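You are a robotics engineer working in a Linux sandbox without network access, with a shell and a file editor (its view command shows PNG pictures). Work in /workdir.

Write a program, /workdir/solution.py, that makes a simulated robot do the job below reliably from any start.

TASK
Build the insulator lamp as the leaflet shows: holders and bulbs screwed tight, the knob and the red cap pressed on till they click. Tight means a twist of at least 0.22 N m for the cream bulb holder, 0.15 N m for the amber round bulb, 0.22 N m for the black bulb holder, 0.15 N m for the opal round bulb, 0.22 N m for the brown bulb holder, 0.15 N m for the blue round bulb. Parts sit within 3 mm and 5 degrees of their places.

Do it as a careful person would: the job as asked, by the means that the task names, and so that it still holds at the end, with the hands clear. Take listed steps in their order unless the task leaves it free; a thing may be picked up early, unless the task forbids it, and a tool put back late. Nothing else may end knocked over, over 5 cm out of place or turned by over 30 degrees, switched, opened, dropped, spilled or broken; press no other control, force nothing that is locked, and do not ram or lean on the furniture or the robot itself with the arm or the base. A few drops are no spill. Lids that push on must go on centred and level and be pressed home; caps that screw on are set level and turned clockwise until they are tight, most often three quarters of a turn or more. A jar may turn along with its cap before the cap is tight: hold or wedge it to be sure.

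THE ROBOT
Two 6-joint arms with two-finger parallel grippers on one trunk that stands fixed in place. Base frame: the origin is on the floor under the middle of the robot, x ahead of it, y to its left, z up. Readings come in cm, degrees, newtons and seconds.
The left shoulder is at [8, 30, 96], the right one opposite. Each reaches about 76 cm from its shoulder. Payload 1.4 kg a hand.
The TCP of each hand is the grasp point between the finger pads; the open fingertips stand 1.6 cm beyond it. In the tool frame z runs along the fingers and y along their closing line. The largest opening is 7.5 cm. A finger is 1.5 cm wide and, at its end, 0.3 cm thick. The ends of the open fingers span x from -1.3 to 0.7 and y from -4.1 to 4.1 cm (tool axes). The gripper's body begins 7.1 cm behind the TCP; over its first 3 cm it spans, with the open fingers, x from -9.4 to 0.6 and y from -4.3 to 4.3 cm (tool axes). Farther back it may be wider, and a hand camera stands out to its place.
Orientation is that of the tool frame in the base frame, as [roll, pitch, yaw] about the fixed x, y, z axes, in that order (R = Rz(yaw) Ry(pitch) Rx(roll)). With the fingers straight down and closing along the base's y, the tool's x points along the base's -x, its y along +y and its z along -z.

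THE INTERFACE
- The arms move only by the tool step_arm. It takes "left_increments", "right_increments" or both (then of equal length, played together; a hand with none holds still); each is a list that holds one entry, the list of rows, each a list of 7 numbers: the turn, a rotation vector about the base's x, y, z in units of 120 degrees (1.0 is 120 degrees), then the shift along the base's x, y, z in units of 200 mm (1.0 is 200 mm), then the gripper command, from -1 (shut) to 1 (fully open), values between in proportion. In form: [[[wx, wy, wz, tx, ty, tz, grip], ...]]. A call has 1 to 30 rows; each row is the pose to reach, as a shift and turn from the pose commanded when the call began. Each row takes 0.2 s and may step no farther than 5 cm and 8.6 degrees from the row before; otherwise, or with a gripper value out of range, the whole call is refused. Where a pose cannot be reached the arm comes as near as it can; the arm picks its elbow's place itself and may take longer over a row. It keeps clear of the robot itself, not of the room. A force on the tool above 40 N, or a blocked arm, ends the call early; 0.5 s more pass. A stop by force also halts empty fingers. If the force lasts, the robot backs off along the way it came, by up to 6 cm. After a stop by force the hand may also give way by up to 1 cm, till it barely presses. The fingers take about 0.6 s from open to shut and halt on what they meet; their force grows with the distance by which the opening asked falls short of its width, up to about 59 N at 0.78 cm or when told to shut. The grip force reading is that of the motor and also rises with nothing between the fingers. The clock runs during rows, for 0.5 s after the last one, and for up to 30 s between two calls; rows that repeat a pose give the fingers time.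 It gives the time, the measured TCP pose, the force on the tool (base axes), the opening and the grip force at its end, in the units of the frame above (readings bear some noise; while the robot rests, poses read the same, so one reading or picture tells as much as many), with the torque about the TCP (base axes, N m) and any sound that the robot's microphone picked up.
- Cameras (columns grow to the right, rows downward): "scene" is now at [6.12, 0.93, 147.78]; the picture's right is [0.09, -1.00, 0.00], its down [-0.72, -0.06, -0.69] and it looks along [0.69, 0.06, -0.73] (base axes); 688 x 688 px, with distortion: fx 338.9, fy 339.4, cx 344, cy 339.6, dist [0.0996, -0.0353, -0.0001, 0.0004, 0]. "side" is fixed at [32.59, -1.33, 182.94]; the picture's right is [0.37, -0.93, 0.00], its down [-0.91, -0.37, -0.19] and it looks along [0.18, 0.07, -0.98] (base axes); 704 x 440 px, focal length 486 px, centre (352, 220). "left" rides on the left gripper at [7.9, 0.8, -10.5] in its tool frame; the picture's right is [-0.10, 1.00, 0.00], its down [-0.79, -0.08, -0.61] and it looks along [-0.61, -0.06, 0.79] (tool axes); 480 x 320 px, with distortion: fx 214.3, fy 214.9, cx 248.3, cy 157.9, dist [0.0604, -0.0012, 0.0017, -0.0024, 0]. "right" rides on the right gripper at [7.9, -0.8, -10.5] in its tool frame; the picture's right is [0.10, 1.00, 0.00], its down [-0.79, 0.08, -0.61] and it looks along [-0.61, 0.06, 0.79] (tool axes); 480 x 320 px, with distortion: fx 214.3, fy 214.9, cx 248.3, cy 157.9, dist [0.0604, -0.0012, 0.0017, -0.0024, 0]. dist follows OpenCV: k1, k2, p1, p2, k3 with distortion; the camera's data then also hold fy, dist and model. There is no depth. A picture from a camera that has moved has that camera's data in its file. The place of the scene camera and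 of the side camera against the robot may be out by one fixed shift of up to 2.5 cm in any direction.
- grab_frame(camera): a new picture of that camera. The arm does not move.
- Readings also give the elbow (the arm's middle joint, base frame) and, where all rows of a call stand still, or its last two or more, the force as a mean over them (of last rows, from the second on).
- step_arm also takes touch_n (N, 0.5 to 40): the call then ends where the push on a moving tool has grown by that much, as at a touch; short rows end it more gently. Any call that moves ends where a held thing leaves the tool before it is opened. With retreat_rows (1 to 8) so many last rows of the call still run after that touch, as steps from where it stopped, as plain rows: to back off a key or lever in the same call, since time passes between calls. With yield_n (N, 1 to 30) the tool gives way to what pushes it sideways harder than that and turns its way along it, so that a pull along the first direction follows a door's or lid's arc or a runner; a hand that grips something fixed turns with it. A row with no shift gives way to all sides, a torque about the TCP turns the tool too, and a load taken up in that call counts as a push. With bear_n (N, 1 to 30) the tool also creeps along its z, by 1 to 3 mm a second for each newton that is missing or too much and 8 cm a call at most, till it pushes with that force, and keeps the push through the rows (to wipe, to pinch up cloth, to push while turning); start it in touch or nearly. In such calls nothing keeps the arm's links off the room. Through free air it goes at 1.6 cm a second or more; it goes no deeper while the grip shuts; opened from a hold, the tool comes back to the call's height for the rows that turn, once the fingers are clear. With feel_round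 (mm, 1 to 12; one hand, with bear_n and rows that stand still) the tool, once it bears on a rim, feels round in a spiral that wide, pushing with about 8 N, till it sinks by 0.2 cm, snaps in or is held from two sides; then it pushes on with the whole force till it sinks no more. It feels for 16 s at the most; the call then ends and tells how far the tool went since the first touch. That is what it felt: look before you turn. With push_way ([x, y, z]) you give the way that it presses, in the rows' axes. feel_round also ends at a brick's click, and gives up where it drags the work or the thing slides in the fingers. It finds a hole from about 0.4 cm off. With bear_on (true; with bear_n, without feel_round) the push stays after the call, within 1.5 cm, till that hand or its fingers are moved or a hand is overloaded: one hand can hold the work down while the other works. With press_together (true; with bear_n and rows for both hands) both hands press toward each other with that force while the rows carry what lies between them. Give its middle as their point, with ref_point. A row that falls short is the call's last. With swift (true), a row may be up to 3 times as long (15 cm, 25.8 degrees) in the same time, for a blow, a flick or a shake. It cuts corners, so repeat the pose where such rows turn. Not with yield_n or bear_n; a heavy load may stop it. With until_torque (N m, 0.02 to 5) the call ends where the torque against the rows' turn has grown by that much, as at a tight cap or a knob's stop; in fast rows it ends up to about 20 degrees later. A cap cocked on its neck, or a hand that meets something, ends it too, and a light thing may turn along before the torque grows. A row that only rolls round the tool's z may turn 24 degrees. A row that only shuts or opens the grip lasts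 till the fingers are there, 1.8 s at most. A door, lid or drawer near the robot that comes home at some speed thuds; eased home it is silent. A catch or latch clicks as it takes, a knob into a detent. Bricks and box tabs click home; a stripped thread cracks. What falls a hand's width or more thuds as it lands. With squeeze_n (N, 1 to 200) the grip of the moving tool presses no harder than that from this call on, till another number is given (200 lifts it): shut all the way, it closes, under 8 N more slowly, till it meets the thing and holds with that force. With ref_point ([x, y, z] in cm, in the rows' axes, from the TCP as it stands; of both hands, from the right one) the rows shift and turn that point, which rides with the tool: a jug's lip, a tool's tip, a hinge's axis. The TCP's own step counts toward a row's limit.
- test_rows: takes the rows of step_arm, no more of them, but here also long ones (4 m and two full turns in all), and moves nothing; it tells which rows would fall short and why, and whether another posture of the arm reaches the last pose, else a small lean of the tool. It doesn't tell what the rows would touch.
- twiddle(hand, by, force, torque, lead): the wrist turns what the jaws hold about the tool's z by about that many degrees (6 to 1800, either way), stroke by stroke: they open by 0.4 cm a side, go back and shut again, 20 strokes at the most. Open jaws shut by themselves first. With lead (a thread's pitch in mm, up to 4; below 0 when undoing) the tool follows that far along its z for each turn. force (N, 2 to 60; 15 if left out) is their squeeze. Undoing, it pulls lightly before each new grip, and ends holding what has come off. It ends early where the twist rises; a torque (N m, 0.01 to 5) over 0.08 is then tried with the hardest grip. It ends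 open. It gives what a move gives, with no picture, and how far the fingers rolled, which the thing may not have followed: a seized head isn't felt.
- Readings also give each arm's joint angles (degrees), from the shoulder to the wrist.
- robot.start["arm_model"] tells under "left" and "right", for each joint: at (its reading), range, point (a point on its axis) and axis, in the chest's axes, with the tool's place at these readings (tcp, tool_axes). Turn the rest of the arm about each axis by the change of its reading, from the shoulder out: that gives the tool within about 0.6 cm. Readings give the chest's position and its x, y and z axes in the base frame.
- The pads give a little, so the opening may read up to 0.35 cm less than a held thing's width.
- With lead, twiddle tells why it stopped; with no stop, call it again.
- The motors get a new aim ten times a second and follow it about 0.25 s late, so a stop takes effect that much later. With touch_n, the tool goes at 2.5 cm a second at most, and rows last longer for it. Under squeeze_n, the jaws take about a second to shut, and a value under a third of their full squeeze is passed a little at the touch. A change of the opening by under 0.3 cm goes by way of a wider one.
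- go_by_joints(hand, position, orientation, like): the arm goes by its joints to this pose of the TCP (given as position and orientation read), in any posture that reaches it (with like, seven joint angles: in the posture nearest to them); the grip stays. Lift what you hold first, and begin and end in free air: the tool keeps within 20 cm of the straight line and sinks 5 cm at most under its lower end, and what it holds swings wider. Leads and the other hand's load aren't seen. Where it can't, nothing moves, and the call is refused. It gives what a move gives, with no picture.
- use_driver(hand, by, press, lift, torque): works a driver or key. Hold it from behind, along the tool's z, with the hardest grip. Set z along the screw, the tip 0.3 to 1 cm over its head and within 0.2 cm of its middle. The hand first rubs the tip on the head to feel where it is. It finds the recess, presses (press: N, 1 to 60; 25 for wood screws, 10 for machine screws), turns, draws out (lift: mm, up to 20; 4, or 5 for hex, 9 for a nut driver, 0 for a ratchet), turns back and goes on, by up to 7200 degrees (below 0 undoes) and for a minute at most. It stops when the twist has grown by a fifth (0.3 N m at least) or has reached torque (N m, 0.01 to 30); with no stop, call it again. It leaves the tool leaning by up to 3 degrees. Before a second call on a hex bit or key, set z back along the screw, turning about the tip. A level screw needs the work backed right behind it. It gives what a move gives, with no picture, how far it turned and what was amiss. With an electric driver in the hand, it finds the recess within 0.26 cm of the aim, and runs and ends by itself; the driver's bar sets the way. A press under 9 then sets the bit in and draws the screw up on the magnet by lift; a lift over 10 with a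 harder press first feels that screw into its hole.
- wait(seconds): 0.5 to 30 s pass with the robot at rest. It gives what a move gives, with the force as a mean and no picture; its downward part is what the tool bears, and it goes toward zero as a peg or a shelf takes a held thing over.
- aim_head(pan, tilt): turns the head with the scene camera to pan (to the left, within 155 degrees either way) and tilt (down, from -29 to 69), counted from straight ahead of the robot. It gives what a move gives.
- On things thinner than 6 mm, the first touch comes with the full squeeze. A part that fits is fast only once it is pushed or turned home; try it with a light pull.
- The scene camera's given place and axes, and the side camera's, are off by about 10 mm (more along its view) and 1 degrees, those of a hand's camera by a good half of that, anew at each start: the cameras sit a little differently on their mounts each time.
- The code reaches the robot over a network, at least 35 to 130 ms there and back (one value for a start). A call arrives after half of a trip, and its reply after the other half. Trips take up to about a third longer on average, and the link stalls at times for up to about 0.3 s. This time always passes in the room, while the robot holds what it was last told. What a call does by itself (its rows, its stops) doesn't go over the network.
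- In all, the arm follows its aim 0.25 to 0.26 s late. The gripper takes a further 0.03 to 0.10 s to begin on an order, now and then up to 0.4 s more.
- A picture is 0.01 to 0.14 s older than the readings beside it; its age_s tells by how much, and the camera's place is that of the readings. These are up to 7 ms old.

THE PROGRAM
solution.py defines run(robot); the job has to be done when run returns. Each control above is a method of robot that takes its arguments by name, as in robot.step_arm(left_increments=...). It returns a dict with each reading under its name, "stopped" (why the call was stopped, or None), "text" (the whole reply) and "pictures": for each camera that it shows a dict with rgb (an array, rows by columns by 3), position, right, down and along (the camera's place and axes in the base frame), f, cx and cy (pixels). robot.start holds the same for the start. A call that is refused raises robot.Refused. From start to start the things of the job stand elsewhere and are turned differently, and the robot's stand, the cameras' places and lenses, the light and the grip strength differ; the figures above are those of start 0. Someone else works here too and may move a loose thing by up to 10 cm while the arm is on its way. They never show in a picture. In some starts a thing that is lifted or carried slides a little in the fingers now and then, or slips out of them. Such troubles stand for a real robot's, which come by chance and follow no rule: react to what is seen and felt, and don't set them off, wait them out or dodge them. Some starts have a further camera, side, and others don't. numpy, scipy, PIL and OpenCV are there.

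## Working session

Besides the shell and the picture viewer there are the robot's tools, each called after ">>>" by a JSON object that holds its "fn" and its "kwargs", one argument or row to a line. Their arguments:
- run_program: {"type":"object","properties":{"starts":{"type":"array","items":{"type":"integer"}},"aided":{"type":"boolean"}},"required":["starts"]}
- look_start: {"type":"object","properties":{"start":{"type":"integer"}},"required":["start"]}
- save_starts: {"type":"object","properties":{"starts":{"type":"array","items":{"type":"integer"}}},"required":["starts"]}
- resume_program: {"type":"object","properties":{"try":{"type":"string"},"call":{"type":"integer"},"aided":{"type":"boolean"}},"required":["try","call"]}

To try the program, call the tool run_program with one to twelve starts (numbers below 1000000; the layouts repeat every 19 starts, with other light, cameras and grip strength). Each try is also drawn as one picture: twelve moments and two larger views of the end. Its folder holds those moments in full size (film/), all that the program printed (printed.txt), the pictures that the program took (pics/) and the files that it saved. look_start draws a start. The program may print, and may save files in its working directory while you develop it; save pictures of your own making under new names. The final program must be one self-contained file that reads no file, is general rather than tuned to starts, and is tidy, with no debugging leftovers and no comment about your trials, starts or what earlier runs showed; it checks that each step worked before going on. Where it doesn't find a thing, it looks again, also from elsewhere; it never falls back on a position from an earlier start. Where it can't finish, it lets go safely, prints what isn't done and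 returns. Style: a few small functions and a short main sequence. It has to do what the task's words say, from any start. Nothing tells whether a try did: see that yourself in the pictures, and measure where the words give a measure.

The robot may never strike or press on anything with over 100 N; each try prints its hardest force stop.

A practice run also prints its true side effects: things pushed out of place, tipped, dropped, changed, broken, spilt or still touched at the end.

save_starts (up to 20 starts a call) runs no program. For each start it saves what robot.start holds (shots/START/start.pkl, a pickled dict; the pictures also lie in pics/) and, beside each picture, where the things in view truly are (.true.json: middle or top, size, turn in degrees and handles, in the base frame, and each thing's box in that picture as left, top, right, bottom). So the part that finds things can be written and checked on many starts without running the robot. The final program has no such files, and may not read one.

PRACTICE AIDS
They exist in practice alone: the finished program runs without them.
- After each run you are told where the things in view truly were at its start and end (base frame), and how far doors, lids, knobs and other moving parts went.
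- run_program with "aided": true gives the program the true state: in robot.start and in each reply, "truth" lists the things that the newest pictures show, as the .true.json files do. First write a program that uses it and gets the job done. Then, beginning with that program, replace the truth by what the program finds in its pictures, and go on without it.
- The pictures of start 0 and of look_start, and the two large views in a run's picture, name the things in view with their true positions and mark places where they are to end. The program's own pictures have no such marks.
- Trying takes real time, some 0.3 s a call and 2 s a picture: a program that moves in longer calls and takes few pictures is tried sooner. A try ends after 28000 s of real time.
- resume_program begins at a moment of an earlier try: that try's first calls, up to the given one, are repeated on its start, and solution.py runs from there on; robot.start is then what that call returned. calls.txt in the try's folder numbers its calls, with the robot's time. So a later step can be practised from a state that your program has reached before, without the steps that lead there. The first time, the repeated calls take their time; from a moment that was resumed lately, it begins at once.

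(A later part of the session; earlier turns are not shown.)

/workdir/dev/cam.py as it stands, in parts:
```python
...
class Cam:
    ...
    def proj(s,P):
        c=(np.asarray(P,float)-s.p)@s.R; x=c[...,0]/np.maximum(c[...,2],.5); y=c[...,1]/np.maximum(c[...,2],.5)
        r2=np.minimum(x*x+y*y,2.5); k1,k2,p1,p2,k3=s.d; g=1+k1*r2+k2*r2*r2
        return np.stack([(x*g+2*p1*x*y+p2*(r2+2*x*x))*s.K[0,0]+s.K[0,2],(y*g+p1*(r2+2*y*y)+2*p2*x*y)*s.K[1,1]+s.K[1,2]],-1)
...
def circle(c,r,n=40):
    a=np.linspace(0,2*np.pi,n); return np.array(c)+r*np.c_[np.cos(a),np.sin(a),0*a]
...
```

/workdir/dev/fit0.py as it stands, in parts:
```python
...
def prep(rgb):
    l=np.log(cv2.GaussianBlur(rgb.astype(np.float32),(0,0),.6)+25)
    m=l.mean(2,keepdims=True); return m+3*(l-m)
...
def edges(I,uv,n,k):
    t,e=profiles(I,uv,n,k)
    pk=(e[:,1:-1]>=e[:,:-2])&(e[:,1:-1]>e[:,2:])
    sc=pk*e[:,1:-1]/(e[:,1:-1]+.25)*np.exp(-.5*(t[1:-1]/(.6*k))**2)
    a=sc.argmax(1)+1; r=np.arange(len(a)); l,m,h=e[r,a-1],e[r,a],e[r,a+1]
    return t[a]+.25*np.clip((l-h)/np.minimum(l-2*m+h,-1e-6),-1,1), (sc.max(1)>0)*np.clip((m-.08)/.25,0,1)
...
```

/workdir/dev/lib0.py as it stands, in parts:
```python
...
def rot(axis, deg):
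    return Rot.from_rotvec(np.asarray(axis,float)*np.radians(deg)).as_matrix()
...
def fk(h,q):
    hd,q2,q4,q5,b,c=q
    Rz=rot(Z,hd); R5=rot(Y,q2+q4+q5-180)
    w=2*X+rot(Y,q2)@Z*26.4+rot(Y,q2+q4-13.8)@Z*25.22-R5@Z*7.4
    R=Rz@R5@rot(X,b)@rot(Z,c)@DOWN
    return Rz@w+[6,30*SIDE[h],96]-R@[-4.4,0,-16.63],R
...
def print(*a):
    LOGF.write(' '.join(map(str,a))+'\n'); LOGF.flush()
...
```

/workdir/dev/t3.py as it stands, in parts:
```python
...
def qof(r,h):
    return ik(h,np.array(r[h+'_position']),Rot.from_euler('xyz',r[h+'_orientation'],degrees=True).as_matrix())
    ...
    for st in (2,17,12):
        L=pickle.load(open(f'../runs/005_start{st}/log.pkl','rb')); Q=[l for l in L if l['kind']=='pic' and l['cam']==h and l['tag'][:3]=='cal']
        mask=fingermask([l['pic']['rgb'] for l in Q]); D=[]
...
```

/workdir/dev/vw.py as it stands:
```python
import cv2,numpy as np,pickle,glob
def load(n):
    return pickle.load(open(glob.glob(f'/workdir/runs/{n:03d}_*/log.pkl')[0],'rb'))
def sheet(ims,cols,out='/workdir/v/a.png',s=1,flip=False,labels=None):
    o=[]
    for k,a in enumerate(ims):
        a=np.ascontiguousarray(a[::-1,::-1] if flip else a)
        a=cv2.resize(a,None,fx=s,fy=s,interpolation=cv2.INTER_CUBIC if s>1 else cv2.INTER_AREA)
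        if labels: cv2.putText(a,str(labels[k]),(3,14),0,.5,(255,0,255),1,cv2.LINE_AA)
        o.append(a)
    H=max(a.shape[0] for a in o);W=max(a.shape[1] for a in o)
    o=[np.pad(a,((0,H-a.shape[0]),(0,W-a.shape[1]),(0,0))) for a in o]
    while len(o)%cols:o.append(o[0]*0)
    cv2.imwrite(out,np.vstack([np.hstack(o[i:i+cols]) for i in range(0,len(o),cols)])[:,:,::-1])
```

View /workdir/v/a.png

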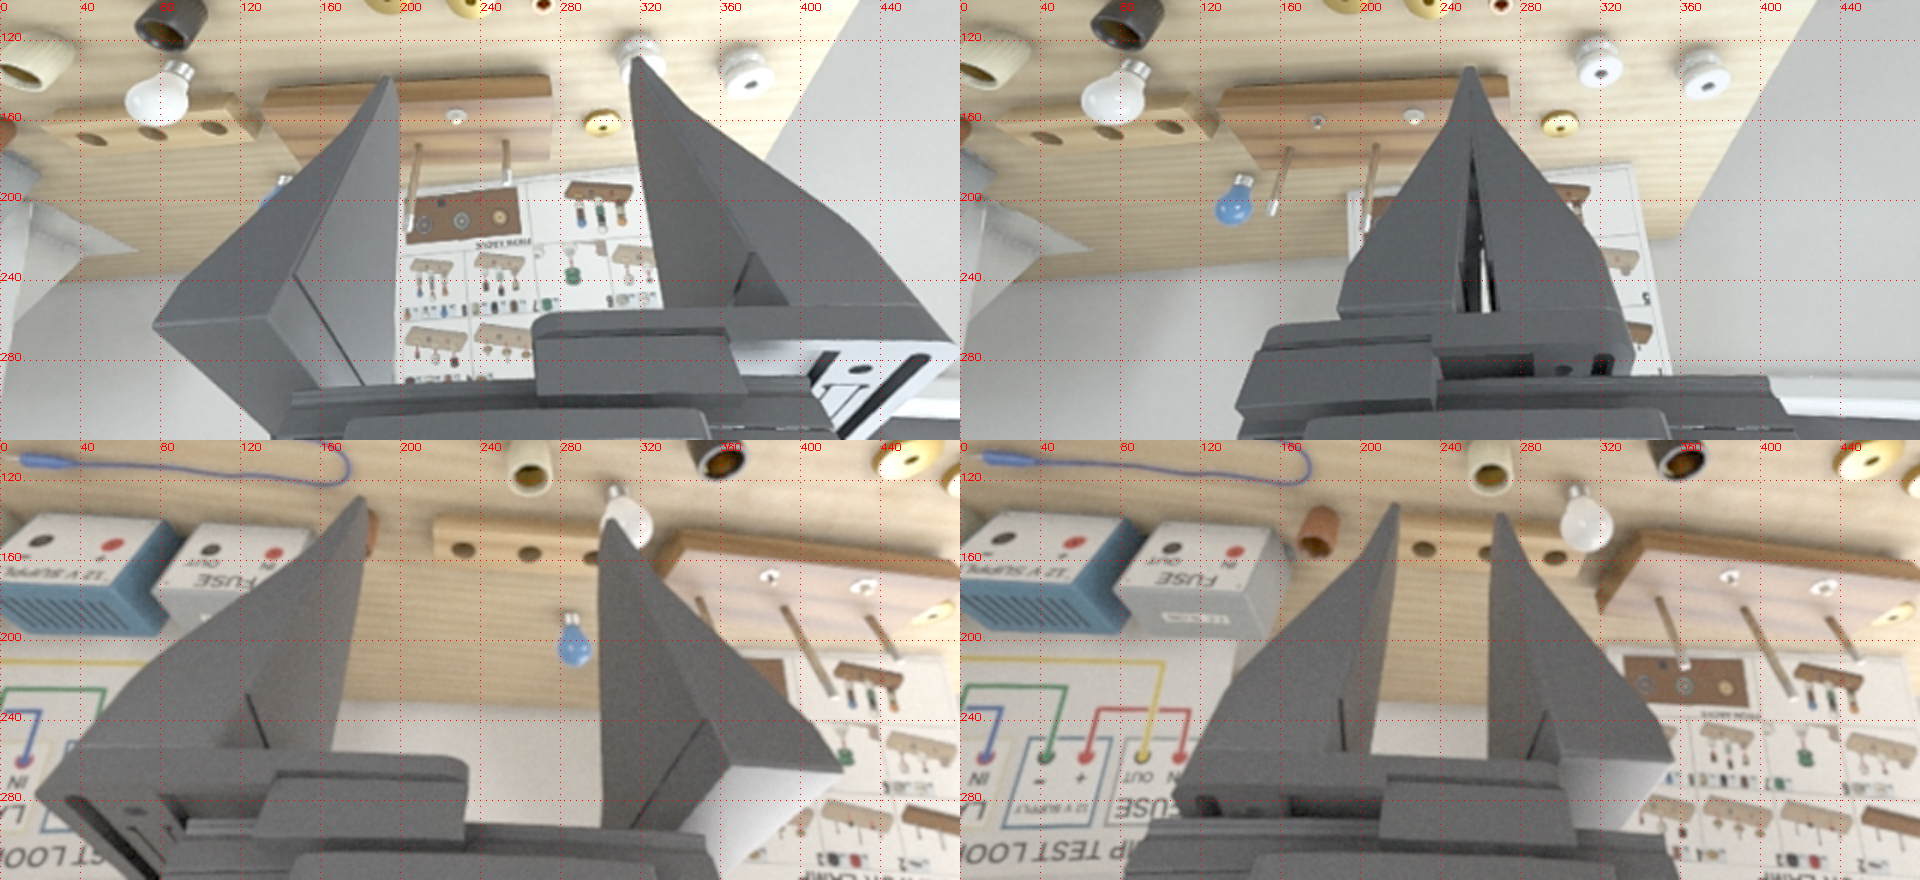

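```bash
cd /workdir/dev; cat > t6.py <<'EOF'
from t3 import *
M={(2,'left'):[-0.35,-0.33,0.37,0.02,-0.32,0.06],(2,'right'):[-0.31,0.34,0.28,-0.3,0.23,0.07],(17,'left'):[0.21,-0.08,0.38,-0.06,0.19,0.36],(17,'right'):[0.1,0.8,0.56,-0.89,0.24,0.05],(12,'left'):[-0.02,-0.2,0.87,-0.07,0.1,0.16],(12,'right'):[-0.89,0.07,0.41,0.08,-0.29,-0.1]}
V=[]
for k,((st,h),m) in enumerate(M.items()):
    L=pickle.load(open(f'../runs/005_start{st}/log.pkl','rb'))
    Q=[l for l in L if l['kind']=='pic' and l['cam']==h]
    op=np.median([l['pic']['rgb'] for l in Q if l['tag']=='cal'],axis=0).astype(np.uint8)
    for n,l in enumerate([l for l in Q if l['tag']=='jaw']):
        cam=Cam(l['pic']); p,R=fk(h,qof(l['r'],h)); cam.p=(cam.p-p)@R; cam.R=R.T@cam.R
        if n==0: cam.rgb=op; print(cam.p,cam.R.ravel().round(4).tolist())
        V.append((k,cam,l['r'][h+'_width'],prep(cam.rgb)))
def outline(s):
    return np.array([[s[0],0,-4.],[s[1],0,s[2]],[s[3],0,s[4]],[s[3],s[5],s[4]],[s[6],s[7],s[8]],[s[9],s[10],-3.5]])
s0=np.array([-5,-.7,.7,.6,1.6,.3,.6,.75,-.8,.6,1.8])
T=[(i,t) for i,n in ((0,14),(1,5),(2,2),(3,8),(4,10)) for t in (np.arange(n)+.5)/n]
I_=np.array([i for i,t in T]); T_=np.array([t for i,t in T])[:,None]
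def pts(th,v,dt=0):
    k,cam,w,_=v; o=outline(th[:11]); m=th[11+6*k:17+6*k]; P=o[I_]+(o[I_+1]-o[I_])*(T_+dt); P=P+[0,w/2,0]; P=np.vstack([P,P*[1,-1,1]])
    import copy; c=copy.copy(cam); c.p=cam.p+m[:3]; c.R=cam.R@rot(m[3:],1); return c.proj(P)
th0=np.r_[s0,np.ravel(list(M.values()))]; th=th0.copy(); sg=np.r_[[1.]*11,np.tile([.15]*3+[.2]*3,6)]
for k in (10,8,7,6,5,4,3,3,2,2):
    obs=[]
    for v in V:
        uv=pts(th,v); tg=pts(th,v,.01)-uv; tg/=np.linalg.norm(tg,axis=1)[:,None]; n=tg[:,::-1]*[1,-1]
        o,w=edges(v[3],uv,n,k)
        if v[2]<2: w=w*np.tile(I_>=3,2)
        obs.append((uv+n*o[:,None],n,w))
    f=lambda t:np.r_[np.concatenate([w*((pts(t,v)-g)*n).sum(1) for v,(g,n,w) in zip(V,obs)]),(t-th0)/sg]
    th=least_squares(f,th,loss='soft_l1',f_scale=k/6,max_nfev=5).x
print(outline(th)); print(th[11:].reshape(6,6)); print(th0[11:].reshape(6,6)); print(np.median(abs(f(th))))
o=[]
for i in (0,6,22,25):
    im=cv2.resize(V[i][1].rgb,None,fx=3,fy=3,interpolation=cv2.INTER_CUBIC)
    for u,v in (pts(th,V[i])+.5)*3-.5: cv2.circle(im,(int(round(u)),int(round(v))),1,(255,0,0),-1)
    o.append(im[330:750,330:1200])
sheet(o,2)
EOF
python3 t6.py
```

```text
[  7.87   0.8  -10.55] [-0.0977, -0.7866, -0.6097, 0.9952, -0.0766, -0.0608, 0.0011, -0.6127, 0.7903]
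[  7.94  -0.79 -10.54] [0.0981, -0.7867, -0.6094, 0.9952, 0.0785, 0.0589, 0.0014, -0.6123, 0.7906]
[  7.96   0.78 -10.56] [-0.0972, -0.7866, -0.6098, 0.9953, -0.0766, -0.0598, 0.0003, -0.6127, 0.7903]
[  7.88  -0.78 -10.52] [0.0973, -0.7865, -0.6099, 0.9953, 0.0771, 0.0592, 0.0005, -0.6128, 0.7903]
[  7.86   0.85 -10.53] [-0.0965, -0.7863, -0.6102, 0.9953, -0.0762, -0.0591, -0.0, -0.6131, 0.79]
[  7.93  -0.78 -10.54] [0.0988, -0.7871, -0.6089, 0.9951, 0.0777, 0.0611, -0.0008, -0.612, 0.7909]
[[-4.18  0.   -4.  ]
 [-0.75  0.    1.25]
 [ 0.61  0.    1.32]
 [ 0.61  0.25  1.32]
 [ 0.7   0.7  -1.46]
 [ 0.69  1.58 -3.5 ]]
[[-0.3  -0.39  0.35 -0.01 -0.33 -0.31]
 [-0.34  0.32  0.48 -0.28  0.28 -0.05]
 [ 0.19 -0.06  0.28 -0.09  0.21  0.25]
 [ 0.15  0.81  0.53 -0.87  0.2  -0.06]
 [-0.02 -0.21  0.88 -0.05 -0.04 -0.04]
 [-0.93  0.06  0.53  0.08 -0.3  -0.27]]
[[-0.35 -0.33  0.37  0.02 -0.32  0.06]
 [-0.31  0.34  0.28 -0.3   0.23  0.07]
 [ 0.21 -0.08  0.38 -0.06  0.19  0.36]
 [ 0.1   0.8   0.56 -0.89  0.24  0.05]
 [-0.02 -0.2   0.87 -0.07  0.1   0.16]
 [-0.89  0.07  0.41  0.08 -0.29 -0.1 ]]
0.18231875695839944
```

View /workdir/v/a.png

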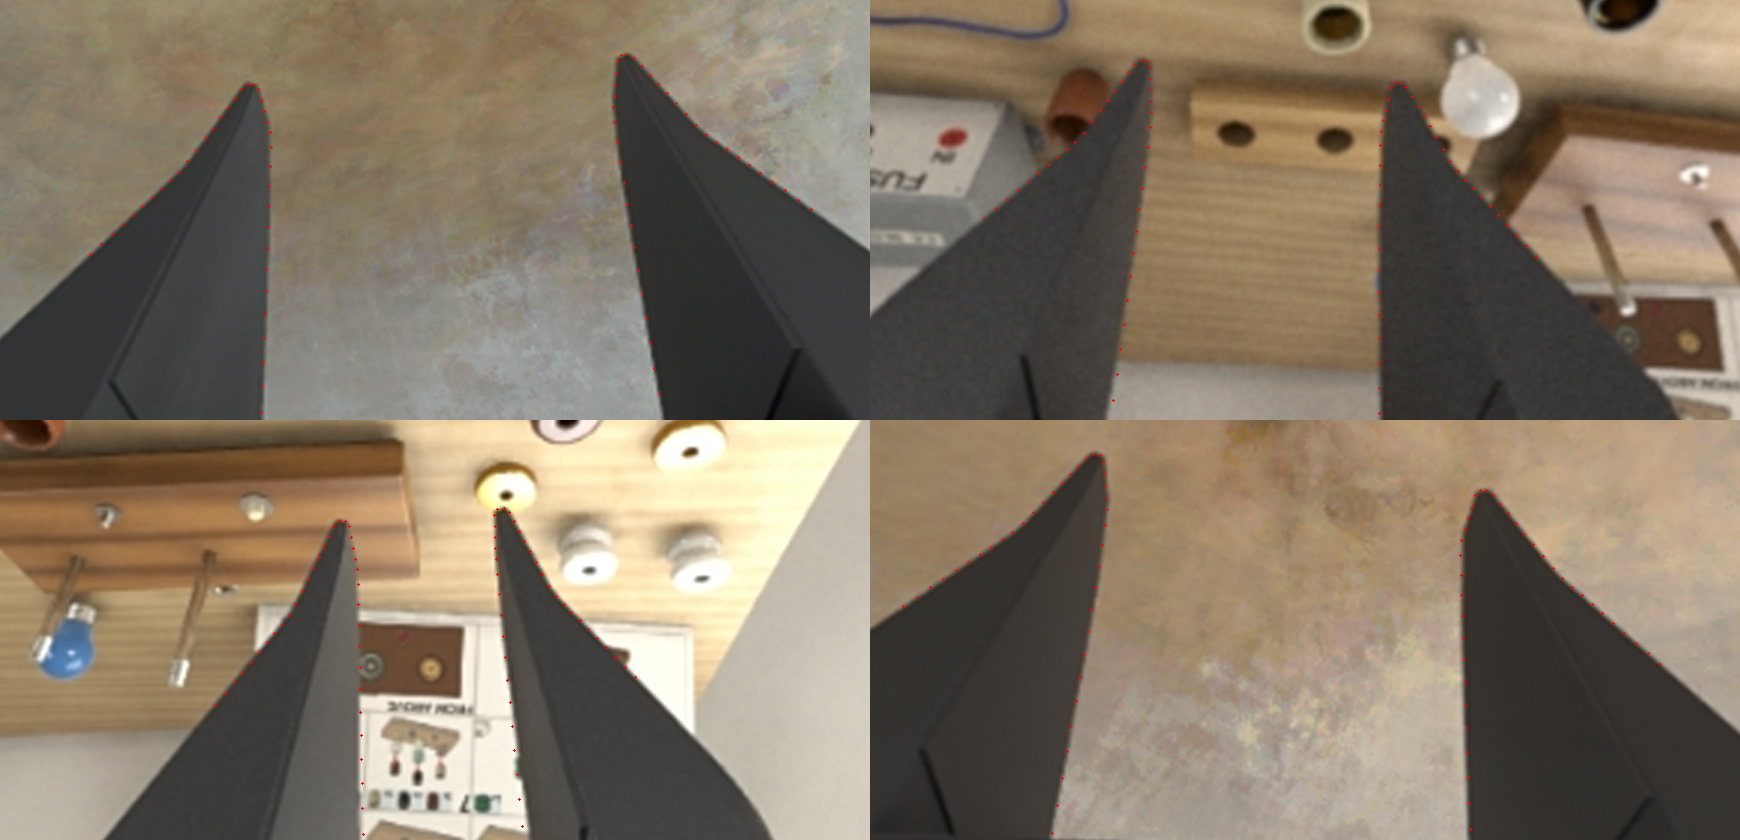

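```bash
cd /workdir
cd dev; cat > t7.py <<'EOF'
from t3 import *
import json
def feat(rgb):
    l=np.log(rgb.astype(np.float32)+8); return np.stack([l.mean(-1),l[...,0]-l[...,1],l[...,2]-l[...,1]],-1)
rows={}
tiles={}
for st in range(19):
    S=pickle.load(open(f'../shots/{st}/start.pkl','rb')); T=json.load(open(f'../shots/{st}/pics/000_scene.true.json'))['things']
    cam=Cam(S['pictures']['scene']); F=feat(cam.rgb)
    xy=np.array([t['centre'][:2] for t in T]); gx,gy=np.meshgrid(np.arange(xy[:,0].min(),xy[:,0].max()),np.arange(xy[:,1].min(),xy[:,1].max()))
    u,v=cam.proj(np.c_[gx.ravel(),gy.ravel(),gx.ravel()*0+74]).round().astype(int).T; f=F[v,u]; f=f[f[:,2]<np.percentile(f[:,2],45)]; tab=np.median(f,0)
    rows.setdefault('table',[]).append(tab)
    for t in T:
        if 'box' in t and 'base' not in t['name']:
            l,tp,r,b=t['box']; cx,cy=(l+r)//2,(tp+b)//2
            tiles.setdefault(t['name'],{}).setdefault(st,cam.rgb[cy-16:cy+16,cx-16:cx+16])
print(np.array(rows['table']).T)
sheet([tiles[n].get(s,np.zeros((32,32,3),np.uint8)) for n in tiles for s in range(19)],19,s=2.7)
EOF
python3 t7.py
```

```text
[[ 4.76  4.73  4.85  4.78  4.74  4.8   4.89  4.76  4.85  4.73  4.77  4.92  4.96  4.74  4.73  4.86  4.74  4.81  4.99]
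 [ 0.21  0.17  0.16  0.17  0.17  0.16  0.15  0.17  0.16  0.23  0.16  0.17  0.13  0.16  0.18  0.16  0.13  0.13  0.14]
 [-0.34 -0.3  -0.3  -0.31 -0.28 -0.3  -0.27 -0.31 -0.29 -0.33 -0.29 -0.31 -0.27 -0.31 -0.32 -0.26 -0.29 -0.29 -0.29]]
```

View /workdir/v/a.png

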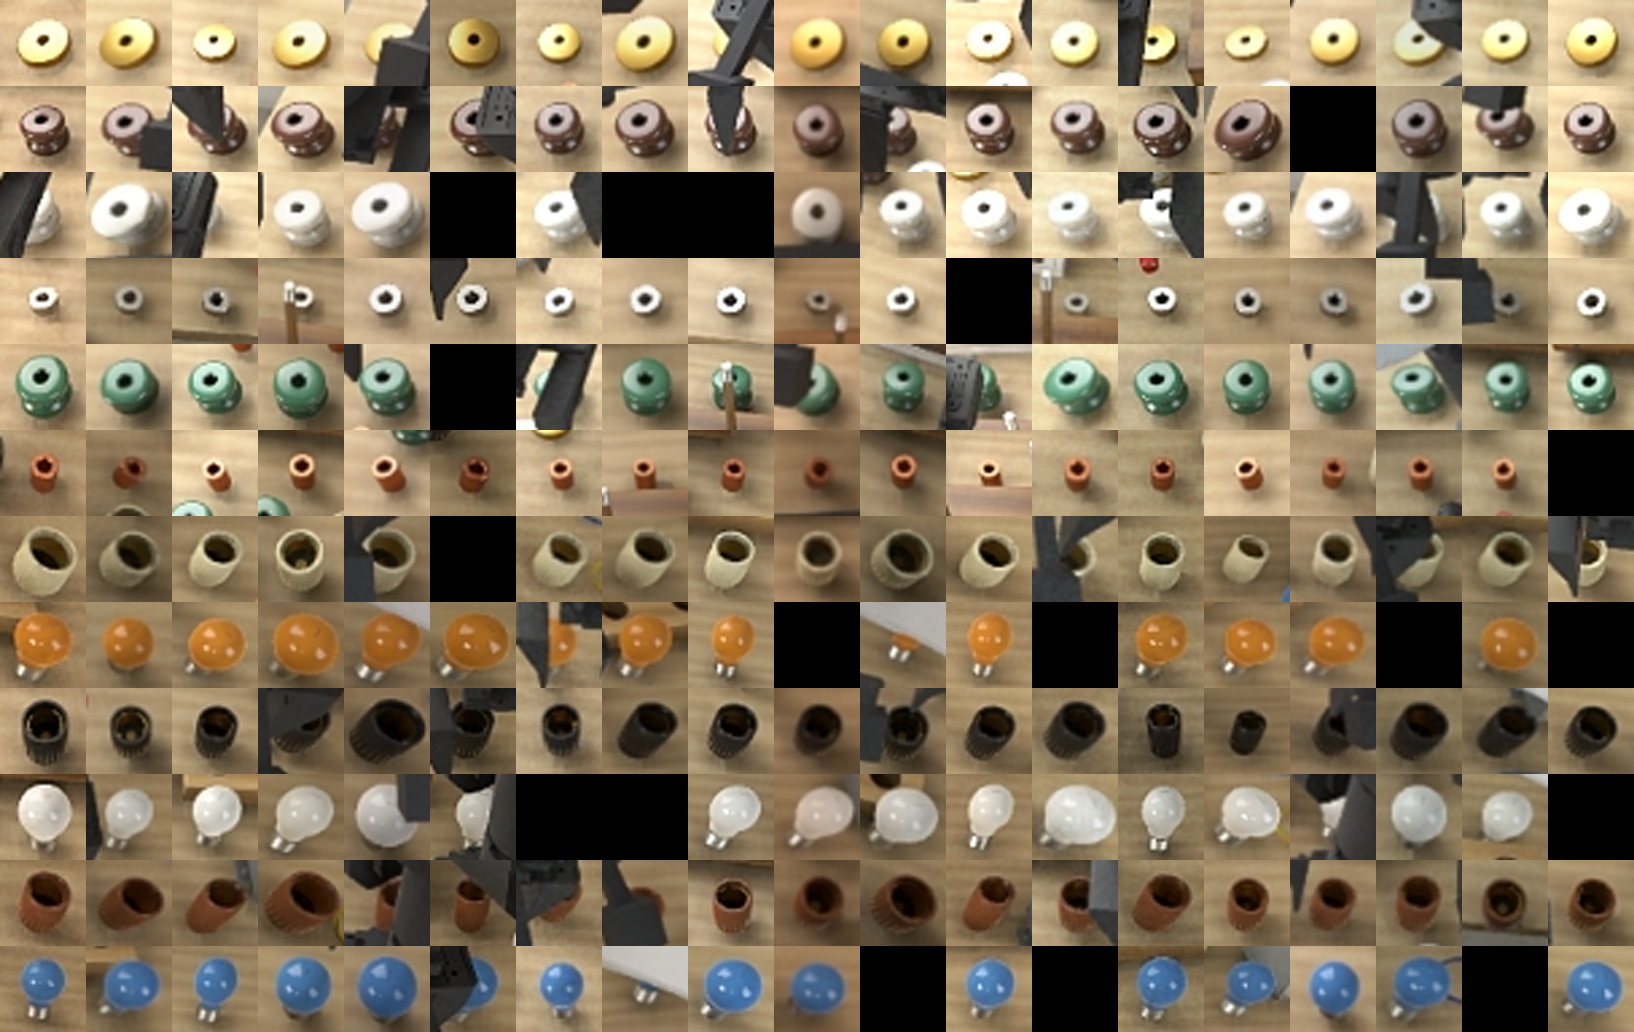

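```bash
cd /workdir && ls -la . dev runs
```

```text
.:
total 44
drwxr-xr-x  8 agent agent 4096 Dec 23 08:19 .
drwxr-xr-x 22 root  root  4096 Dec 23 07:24 ..
drwxr-xr-x  2 agent agent 4096 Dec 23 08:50 dev
drwxr-xr-x  2 agent agent 4096 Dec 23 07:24 pics
drwxr-xr-x  8 agent agent 4096 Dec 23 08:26 runs
drwxr-xr-x 21 agent agent 4096 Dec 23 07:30 shots
-rw-r--r--  1 agent agent 6011 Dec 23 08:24 solution.py
drwxr-xr-x  3 agent agent 4096 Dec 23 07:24 start0
drwxr-xr-x  2 agent agent 4096 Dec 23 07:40 v

dev:
total 191380
drwxr-xr-x 2 agent agent     4096 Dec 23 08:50 .
drwxr-xr-x 8 agent agent     4096 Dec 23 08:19 ..
-rw-r--r-- 1 agent agent 25348410 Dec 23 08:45 C12left.pkl
-rw-r--r-- 1 agent agent 25348696 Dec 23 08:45 C12right.pkl
-rw-r--r-- 1 agent agent 25348372 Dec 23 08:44 C17left.pkl
-rw-r--r-- 1 agent agent 25348551 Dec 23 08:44 C17right.pkl
-rw-r--r-- 1 agent agent 25348440 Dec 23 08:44 C2left.pkl
-rw-r--r-- 1 agent agent 25348528 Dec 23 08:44 C2right.pkl
-rw-r--r-- 1 agent agent 21901260 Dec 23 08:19 D.pkl
-rw-r--r-- 1 agent agent 21883107 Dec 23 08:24 D2.pkl
-rw-r--r-- 1 agent agent     1205 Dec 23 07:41 cam.py
-rw-r--r-- 1 agent agent     1795 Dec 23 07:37 e1.py
-rw-r--r-- 1 agent agent     1884 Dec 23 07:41 e2.py
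-rw-r--r-- 1 agent agent     1738 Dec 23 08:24 e3.py
-rw-r--r-- 1 agent agent     7200 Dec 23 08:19 fit0.py
-rw-r--r-- 1 agent agent      969 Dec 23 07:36 kin.py
-rw-r--r-- 1 agent agent      674 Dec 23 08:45 l.txt
-rw-r--r-- 1 agent agent     4273 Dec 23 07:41 lib0.py
-rw-r--r-- 1 agent agent      676 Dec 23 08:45 r.txt
-rw-r--r-- 1 agent agent      928 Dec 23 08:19 t1.py
-rw-r--r-- 1 agent agent     2500 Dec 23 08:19 t2.py
-rw-r--r-- 1 agent agent     3021 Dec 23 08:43 t3.py
-rw-r--r-- 1 agent agent      434 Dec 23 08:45 t4.py
-rw-r--r-- 1 agent agent     1236 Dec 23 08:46 t5.py
-rw-r--r-- 1 agent agent     2320 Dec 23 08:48 t6.py
-rw-r--r-- 1 agent agent     1058 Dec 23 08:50 t7.py
-rw-r--r-- 1 agent agent      775 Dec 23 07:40 vw.py

runs:
total 32
drwxr-xr-x 8 agent agent 4096 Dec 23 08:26 .
drwxr-xr-x 8 agent agent 4096 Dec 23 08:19 ..
drwxr-xr-x 4 agent agent 4096 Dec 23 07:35 002_start0
drwxr-xr-x 4 agent agent 4096 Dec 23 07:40 003_start9
drwxr-xr-x 4 agent agent 4096 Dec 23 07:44 004_start0
drwxr-xr-x 4 agent agent 4096 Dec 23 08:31 005_start12
drwxr-xr-x 4 agent agent 4096 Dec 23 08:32 005_start17
drwxr-xr-x 4 agent agent 4096 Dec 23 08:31 005_start2
```

```bash
cd /workdir && cat dev/lib0.py && cat dev/cam.py && cat dev/vw.py
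```

```text
import numpy as np, time, pickle, cv2
from scipy.spatial.transform import Rotation as Rot
np.set_printoptions(precision=2,suppress=True,linewidth=160)
X,Y,Z=np.eye(3)
DOWN=np.diag([-1.,1,-1])
SIDE={'left':1,'right':-1}
def rot(axis, deg):
    return Rot.from_rotvec(np.asarray(axis,float)*np.radians(deg)).as_matrix()
def rotvec(R): return Rot.from_matrix(R).as_rotvec(degrees=True)
LO=np.array([-100,-80,20,-86,-86,-116.]); HI=np.array([100,116,172,86,86,116.])
def ik(h,p,R):
    "heading, shoulder, elbow, wrist pitch, wrist lean, roll"
    w=p+R@[-4.4,0,-16.63]-[6,30*SIDE[h],96]
    hd=np.degrees(np.arctan2(w[1],w[0]))
    a,b,c=Rot.from_matrix(rot(Z,-hd)@R@DOWN).as_euler('YXZ',degrees=True)
    r=np.hypot(w[0],w[1])-2+7.4*np.sin(np.radians(a)); z=w[2]+7.4*np.cos(np.radians(a))
    d=np.hypot(r,z)
    cb=(d*d-26.4**2-25.22**2)/(2*26.4*25.22)
    bend=np.arccos(np.clip(cb,-1,1))
    q2=np.degrees(np.arctan2(r,z)-np.arctan2(25.22*np.sin(bend),26.4+25.22*np.cos(bend)))
    q4=np.degrees(bend)+13.8-(d-51.62)*10*(cb>1)
    return np.array([hd,q2,q4,180+a-q2-q4,b,c])
def fk(h,q):
    hd,q2,q4,q5,b,c=q
    Rz=rot(Z,hd); R5=rot(Y,q2+q4+q5-180)
    w=2*X+rot(Y,q2)@Z*26.4+rot(Y,q2+q4-13.8)@Z*25.22-R5@Z*7.4
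    R=Rz@R5@rot(X,b)@rot(Z,c)@DOWN
    return Rz@w+[6,30*SIDE[h],96]-R@[-4.4,0,-16.63],R
def margin(h,p,R):
    q=ik(h,p,R); return min((q-LO).min(),(HI-q).min())
def ori(yaw,tilt): return rot(Z,yaw)@rot(Y,-tilt)@DOWN
def heading(h,p): return np.degrees(np.arctan2(p[1]-30*SIDE[h],p[0]-6))
LOGF=open("dbg.txt","w") if __name__!="lib0" else __import__("sys").stdout
def print(*a):
    LOGF.write(' '.join(map(str,a))+'\n'); LOGF.flush()
class Bot:
    def __init__(s,robot):
        s.robot=robot; s.r=robot.start; s.grip={'left':1,'right':1}; s.log=[]; s.truth=robot.start.get('truth')
        s.log.append(dict(kind='start',r=robot.start))
    def pose(s,h):
        return np.array(s.r[h+'_position']), Rot.from_euler('xyz',s.r[h+'_orientation'],degrees=True).as_matrix()
    def q(s,h):
        j=s.r[h+'_joint angles']; k=SIDE[h]
        return np.array([-k*j[0],j[1],j[3],j[4],k*(j[5]-90),k*j[6]])
    def rows(s,h,rows,**kw):
        t=time.time()
        s.r=s.robot.step_arm(**{h+'_increments':[[list(map(float,x)) for x in rows]]},**kw)
        s.log.append(dict(kind='step',h=h,rows=rows,kw=kw,r=s.r,real=time.time()-t))
        if s.r['stopped']: print('  stopped:',s.r['stopped'])
        for l in s.r['text'].split('\n'):
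            if not l.startswith(('clock','left_','right_','chest','head','left joints','right joints')): print('  >',l)
        return s.r
    def path(s,h,poses,**kw):
        p0,R0=s.pose(h)
        rows=[list(rotvec(R@R0.T)/120)+list((p-p0)/20)+[s.grip[h]] for p,R in poses]
        return s.rows(h,rows,**kw)
    def go(s,h,p,R,step=3,hold=0,**kw):
        p0,R0=s.pose(h); d=np.array(p)-p0; w=rotvec(R@R0.T)
        n=int(min(30-hold,max(1,np.ceil(np.linalg.norm(d)/step),np.ceil(np.linalg.norm(w)/7))))
        ts=[(i+1)/n for i in range(n)]+[1]*hold
        return s.path(h,[(p0+d*t,rot(w,t)@R0) for t in ts],**kw)
    def goq(s,h,p,R):
        q0=ik(h,*s.pose(h)); q1=ik(h,np.array(p,float),R)
        for n in range(2,60):
            P=[fk(h,q0+(q1-q0)*i/n) for i in range(n+1)]
            if all(np.linalg.norm(a[0]-b[0])<4 and np.linalg.norm(rotvec(a[1]@b[1].T))<7.5 for a,b in zip(P,P[1:])): break
        for i in range(1,n+1,30): s.path(h,P[i:i+30])
    def shift(s,h,d,n=1,hold=0,**kw):
        return s.rows(h,[[0,0,0]+list(np.array(d)*min(i+1,n)/n/20)+[s.grip[h]] for i in range(n+hold)],**kw)
    def jaws(s,h,w,n=1,**kw):
        s.grip[h]=float(np.clip(w/3.75-1,-1,1)); return s.shift(h,[0,0,0],n,**kw)
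    def shot(s,c,tag=''):
        t=time.time(); x=s.robot.grab_frame(camera=c); s.truth=x.get('truth')
        s.log.append(dict(kind='pic',cam=c,tag=tag,pic=x['pictures'][c],truth=s.truth,r=s.r,real=time.time()-t))
        return x['pictures'][c]
    def find(s,name): return [t for t in s.truth if t['name']==name]
    def state(s,h): return f"t{s.r['clock']} p{np.array(s.r[h+'_position'])} o{np.array(s.r[h+'_orientation'])} F{np.array(s.r[h+'_force'])} T{np.array(s.r[h+'_wrist_torque'])} w{s.r[h+'_width']} g{s.r[h+'_gripper_force']}"
    def save(s): pickle.dump(s.log,open('log.pkl','wb'))
from lib0 import *
class Cam:
    def __init__(s,pic):
        s.p=np.array(pic['position'],float); R=np.array([pic['right'],pic['down'],pic['along']]).T
        s.R=Rot.from_matrix(R).as_matrix()
        s.K=np.array([[pic['f'],0,pic['cx']],[0,pic.get('fy',pic['f']),pic['cy']],[0,0,1]]); s.d=np.array(pic.get('dist',np.zeros(5)),float); s.rgb=pic['rgb']
    def proj(s,P):
        c=(np.asarray(P,float)-s.p)@s.R; x=c[...,0]/np.maximum(c[...,2],.5); y=c[...,1]/np.maximum(c[...,2],.5)
        r2=np.minimum(x*x+y*y,2.5); k1,k2,p1,p2,k3=s.d; g=1+k1*r2+k2*r2*r2
        return np.stack([(x*g+2*p1*x*y+p2*(r2+2*x*x))*s.K[0,0]+s.K[0,2],(y*g+p1*(r2+2*y*y)+2*p2*x*y)*s.K[1,1]+s.K[1,2]],-1)
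    def ray(s,uv):
        n=cv2.undistortPoints(np.array(uv,float).reshape(-1,1,2),s.K,s.d).reshape(-1,2)
        d=np.c_[n,np.ones(len(n))]@s.R.T
        return d/np.linalg.norm(d,axis=1)[:,None]
    def onz(s,uv,z):
        d=s.ray(uv); return s.p+d*((z-s.p[2])/d[:,2])[:,None]
def circle(c,r,n=40):
    a=np.linspace(0,2*np.pi,n); return np.array(c)+r*np.c_[np.cos(a),np.sin(a),0*a]
def draw(im,uv,s=1,col=(255,0,255)):
    cv2.polylines(im,[np.round(((uv+.5)*s-.5)*16).astype(np.int32)],False,col,1,cv2.LINE_AA,4)
import cv2,numpy as np,pickle,glob
def load(n):
    return pickle.load(open(glob.glob(f'/workdir/runs/{n:03d}_*/log.pkl')[0],'rb'))
def sheet(ims,cols,out='/workdir/v/a.png',s=1,flip=False,labels=None):
    o=[]
    for k,a in enumerate(ims):
        a=np.ascontiguousarray(a[::-1,::-1] if flip else a)
        a=cv2.resize(a,None,fx=s,fy=s,interpolation=cv2.INTER_CUBIC if s>1 else cv2.INTER_AREA)
        if labels: cv2.putText(a,str(labels[k]),(3,14),0,.5,(255,0,255),1,cv2.LINE_AA)
        o.append(a)
    H=max(a.shape[0] for a in o);W=max(a.shape[1] for a in o)
    o=[np.pad(a,((0,H-a.shape[0]),(0,W-a.shape[1]),(0,0))) for a in o]
    while len(o)%cols:o.append(o[0]*0)
    cv2.imwrite(out,np.vstack([np.hstack(o[i:i+cols]) for i in range(0,len(o),cols)])[:,:,::-1])
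```

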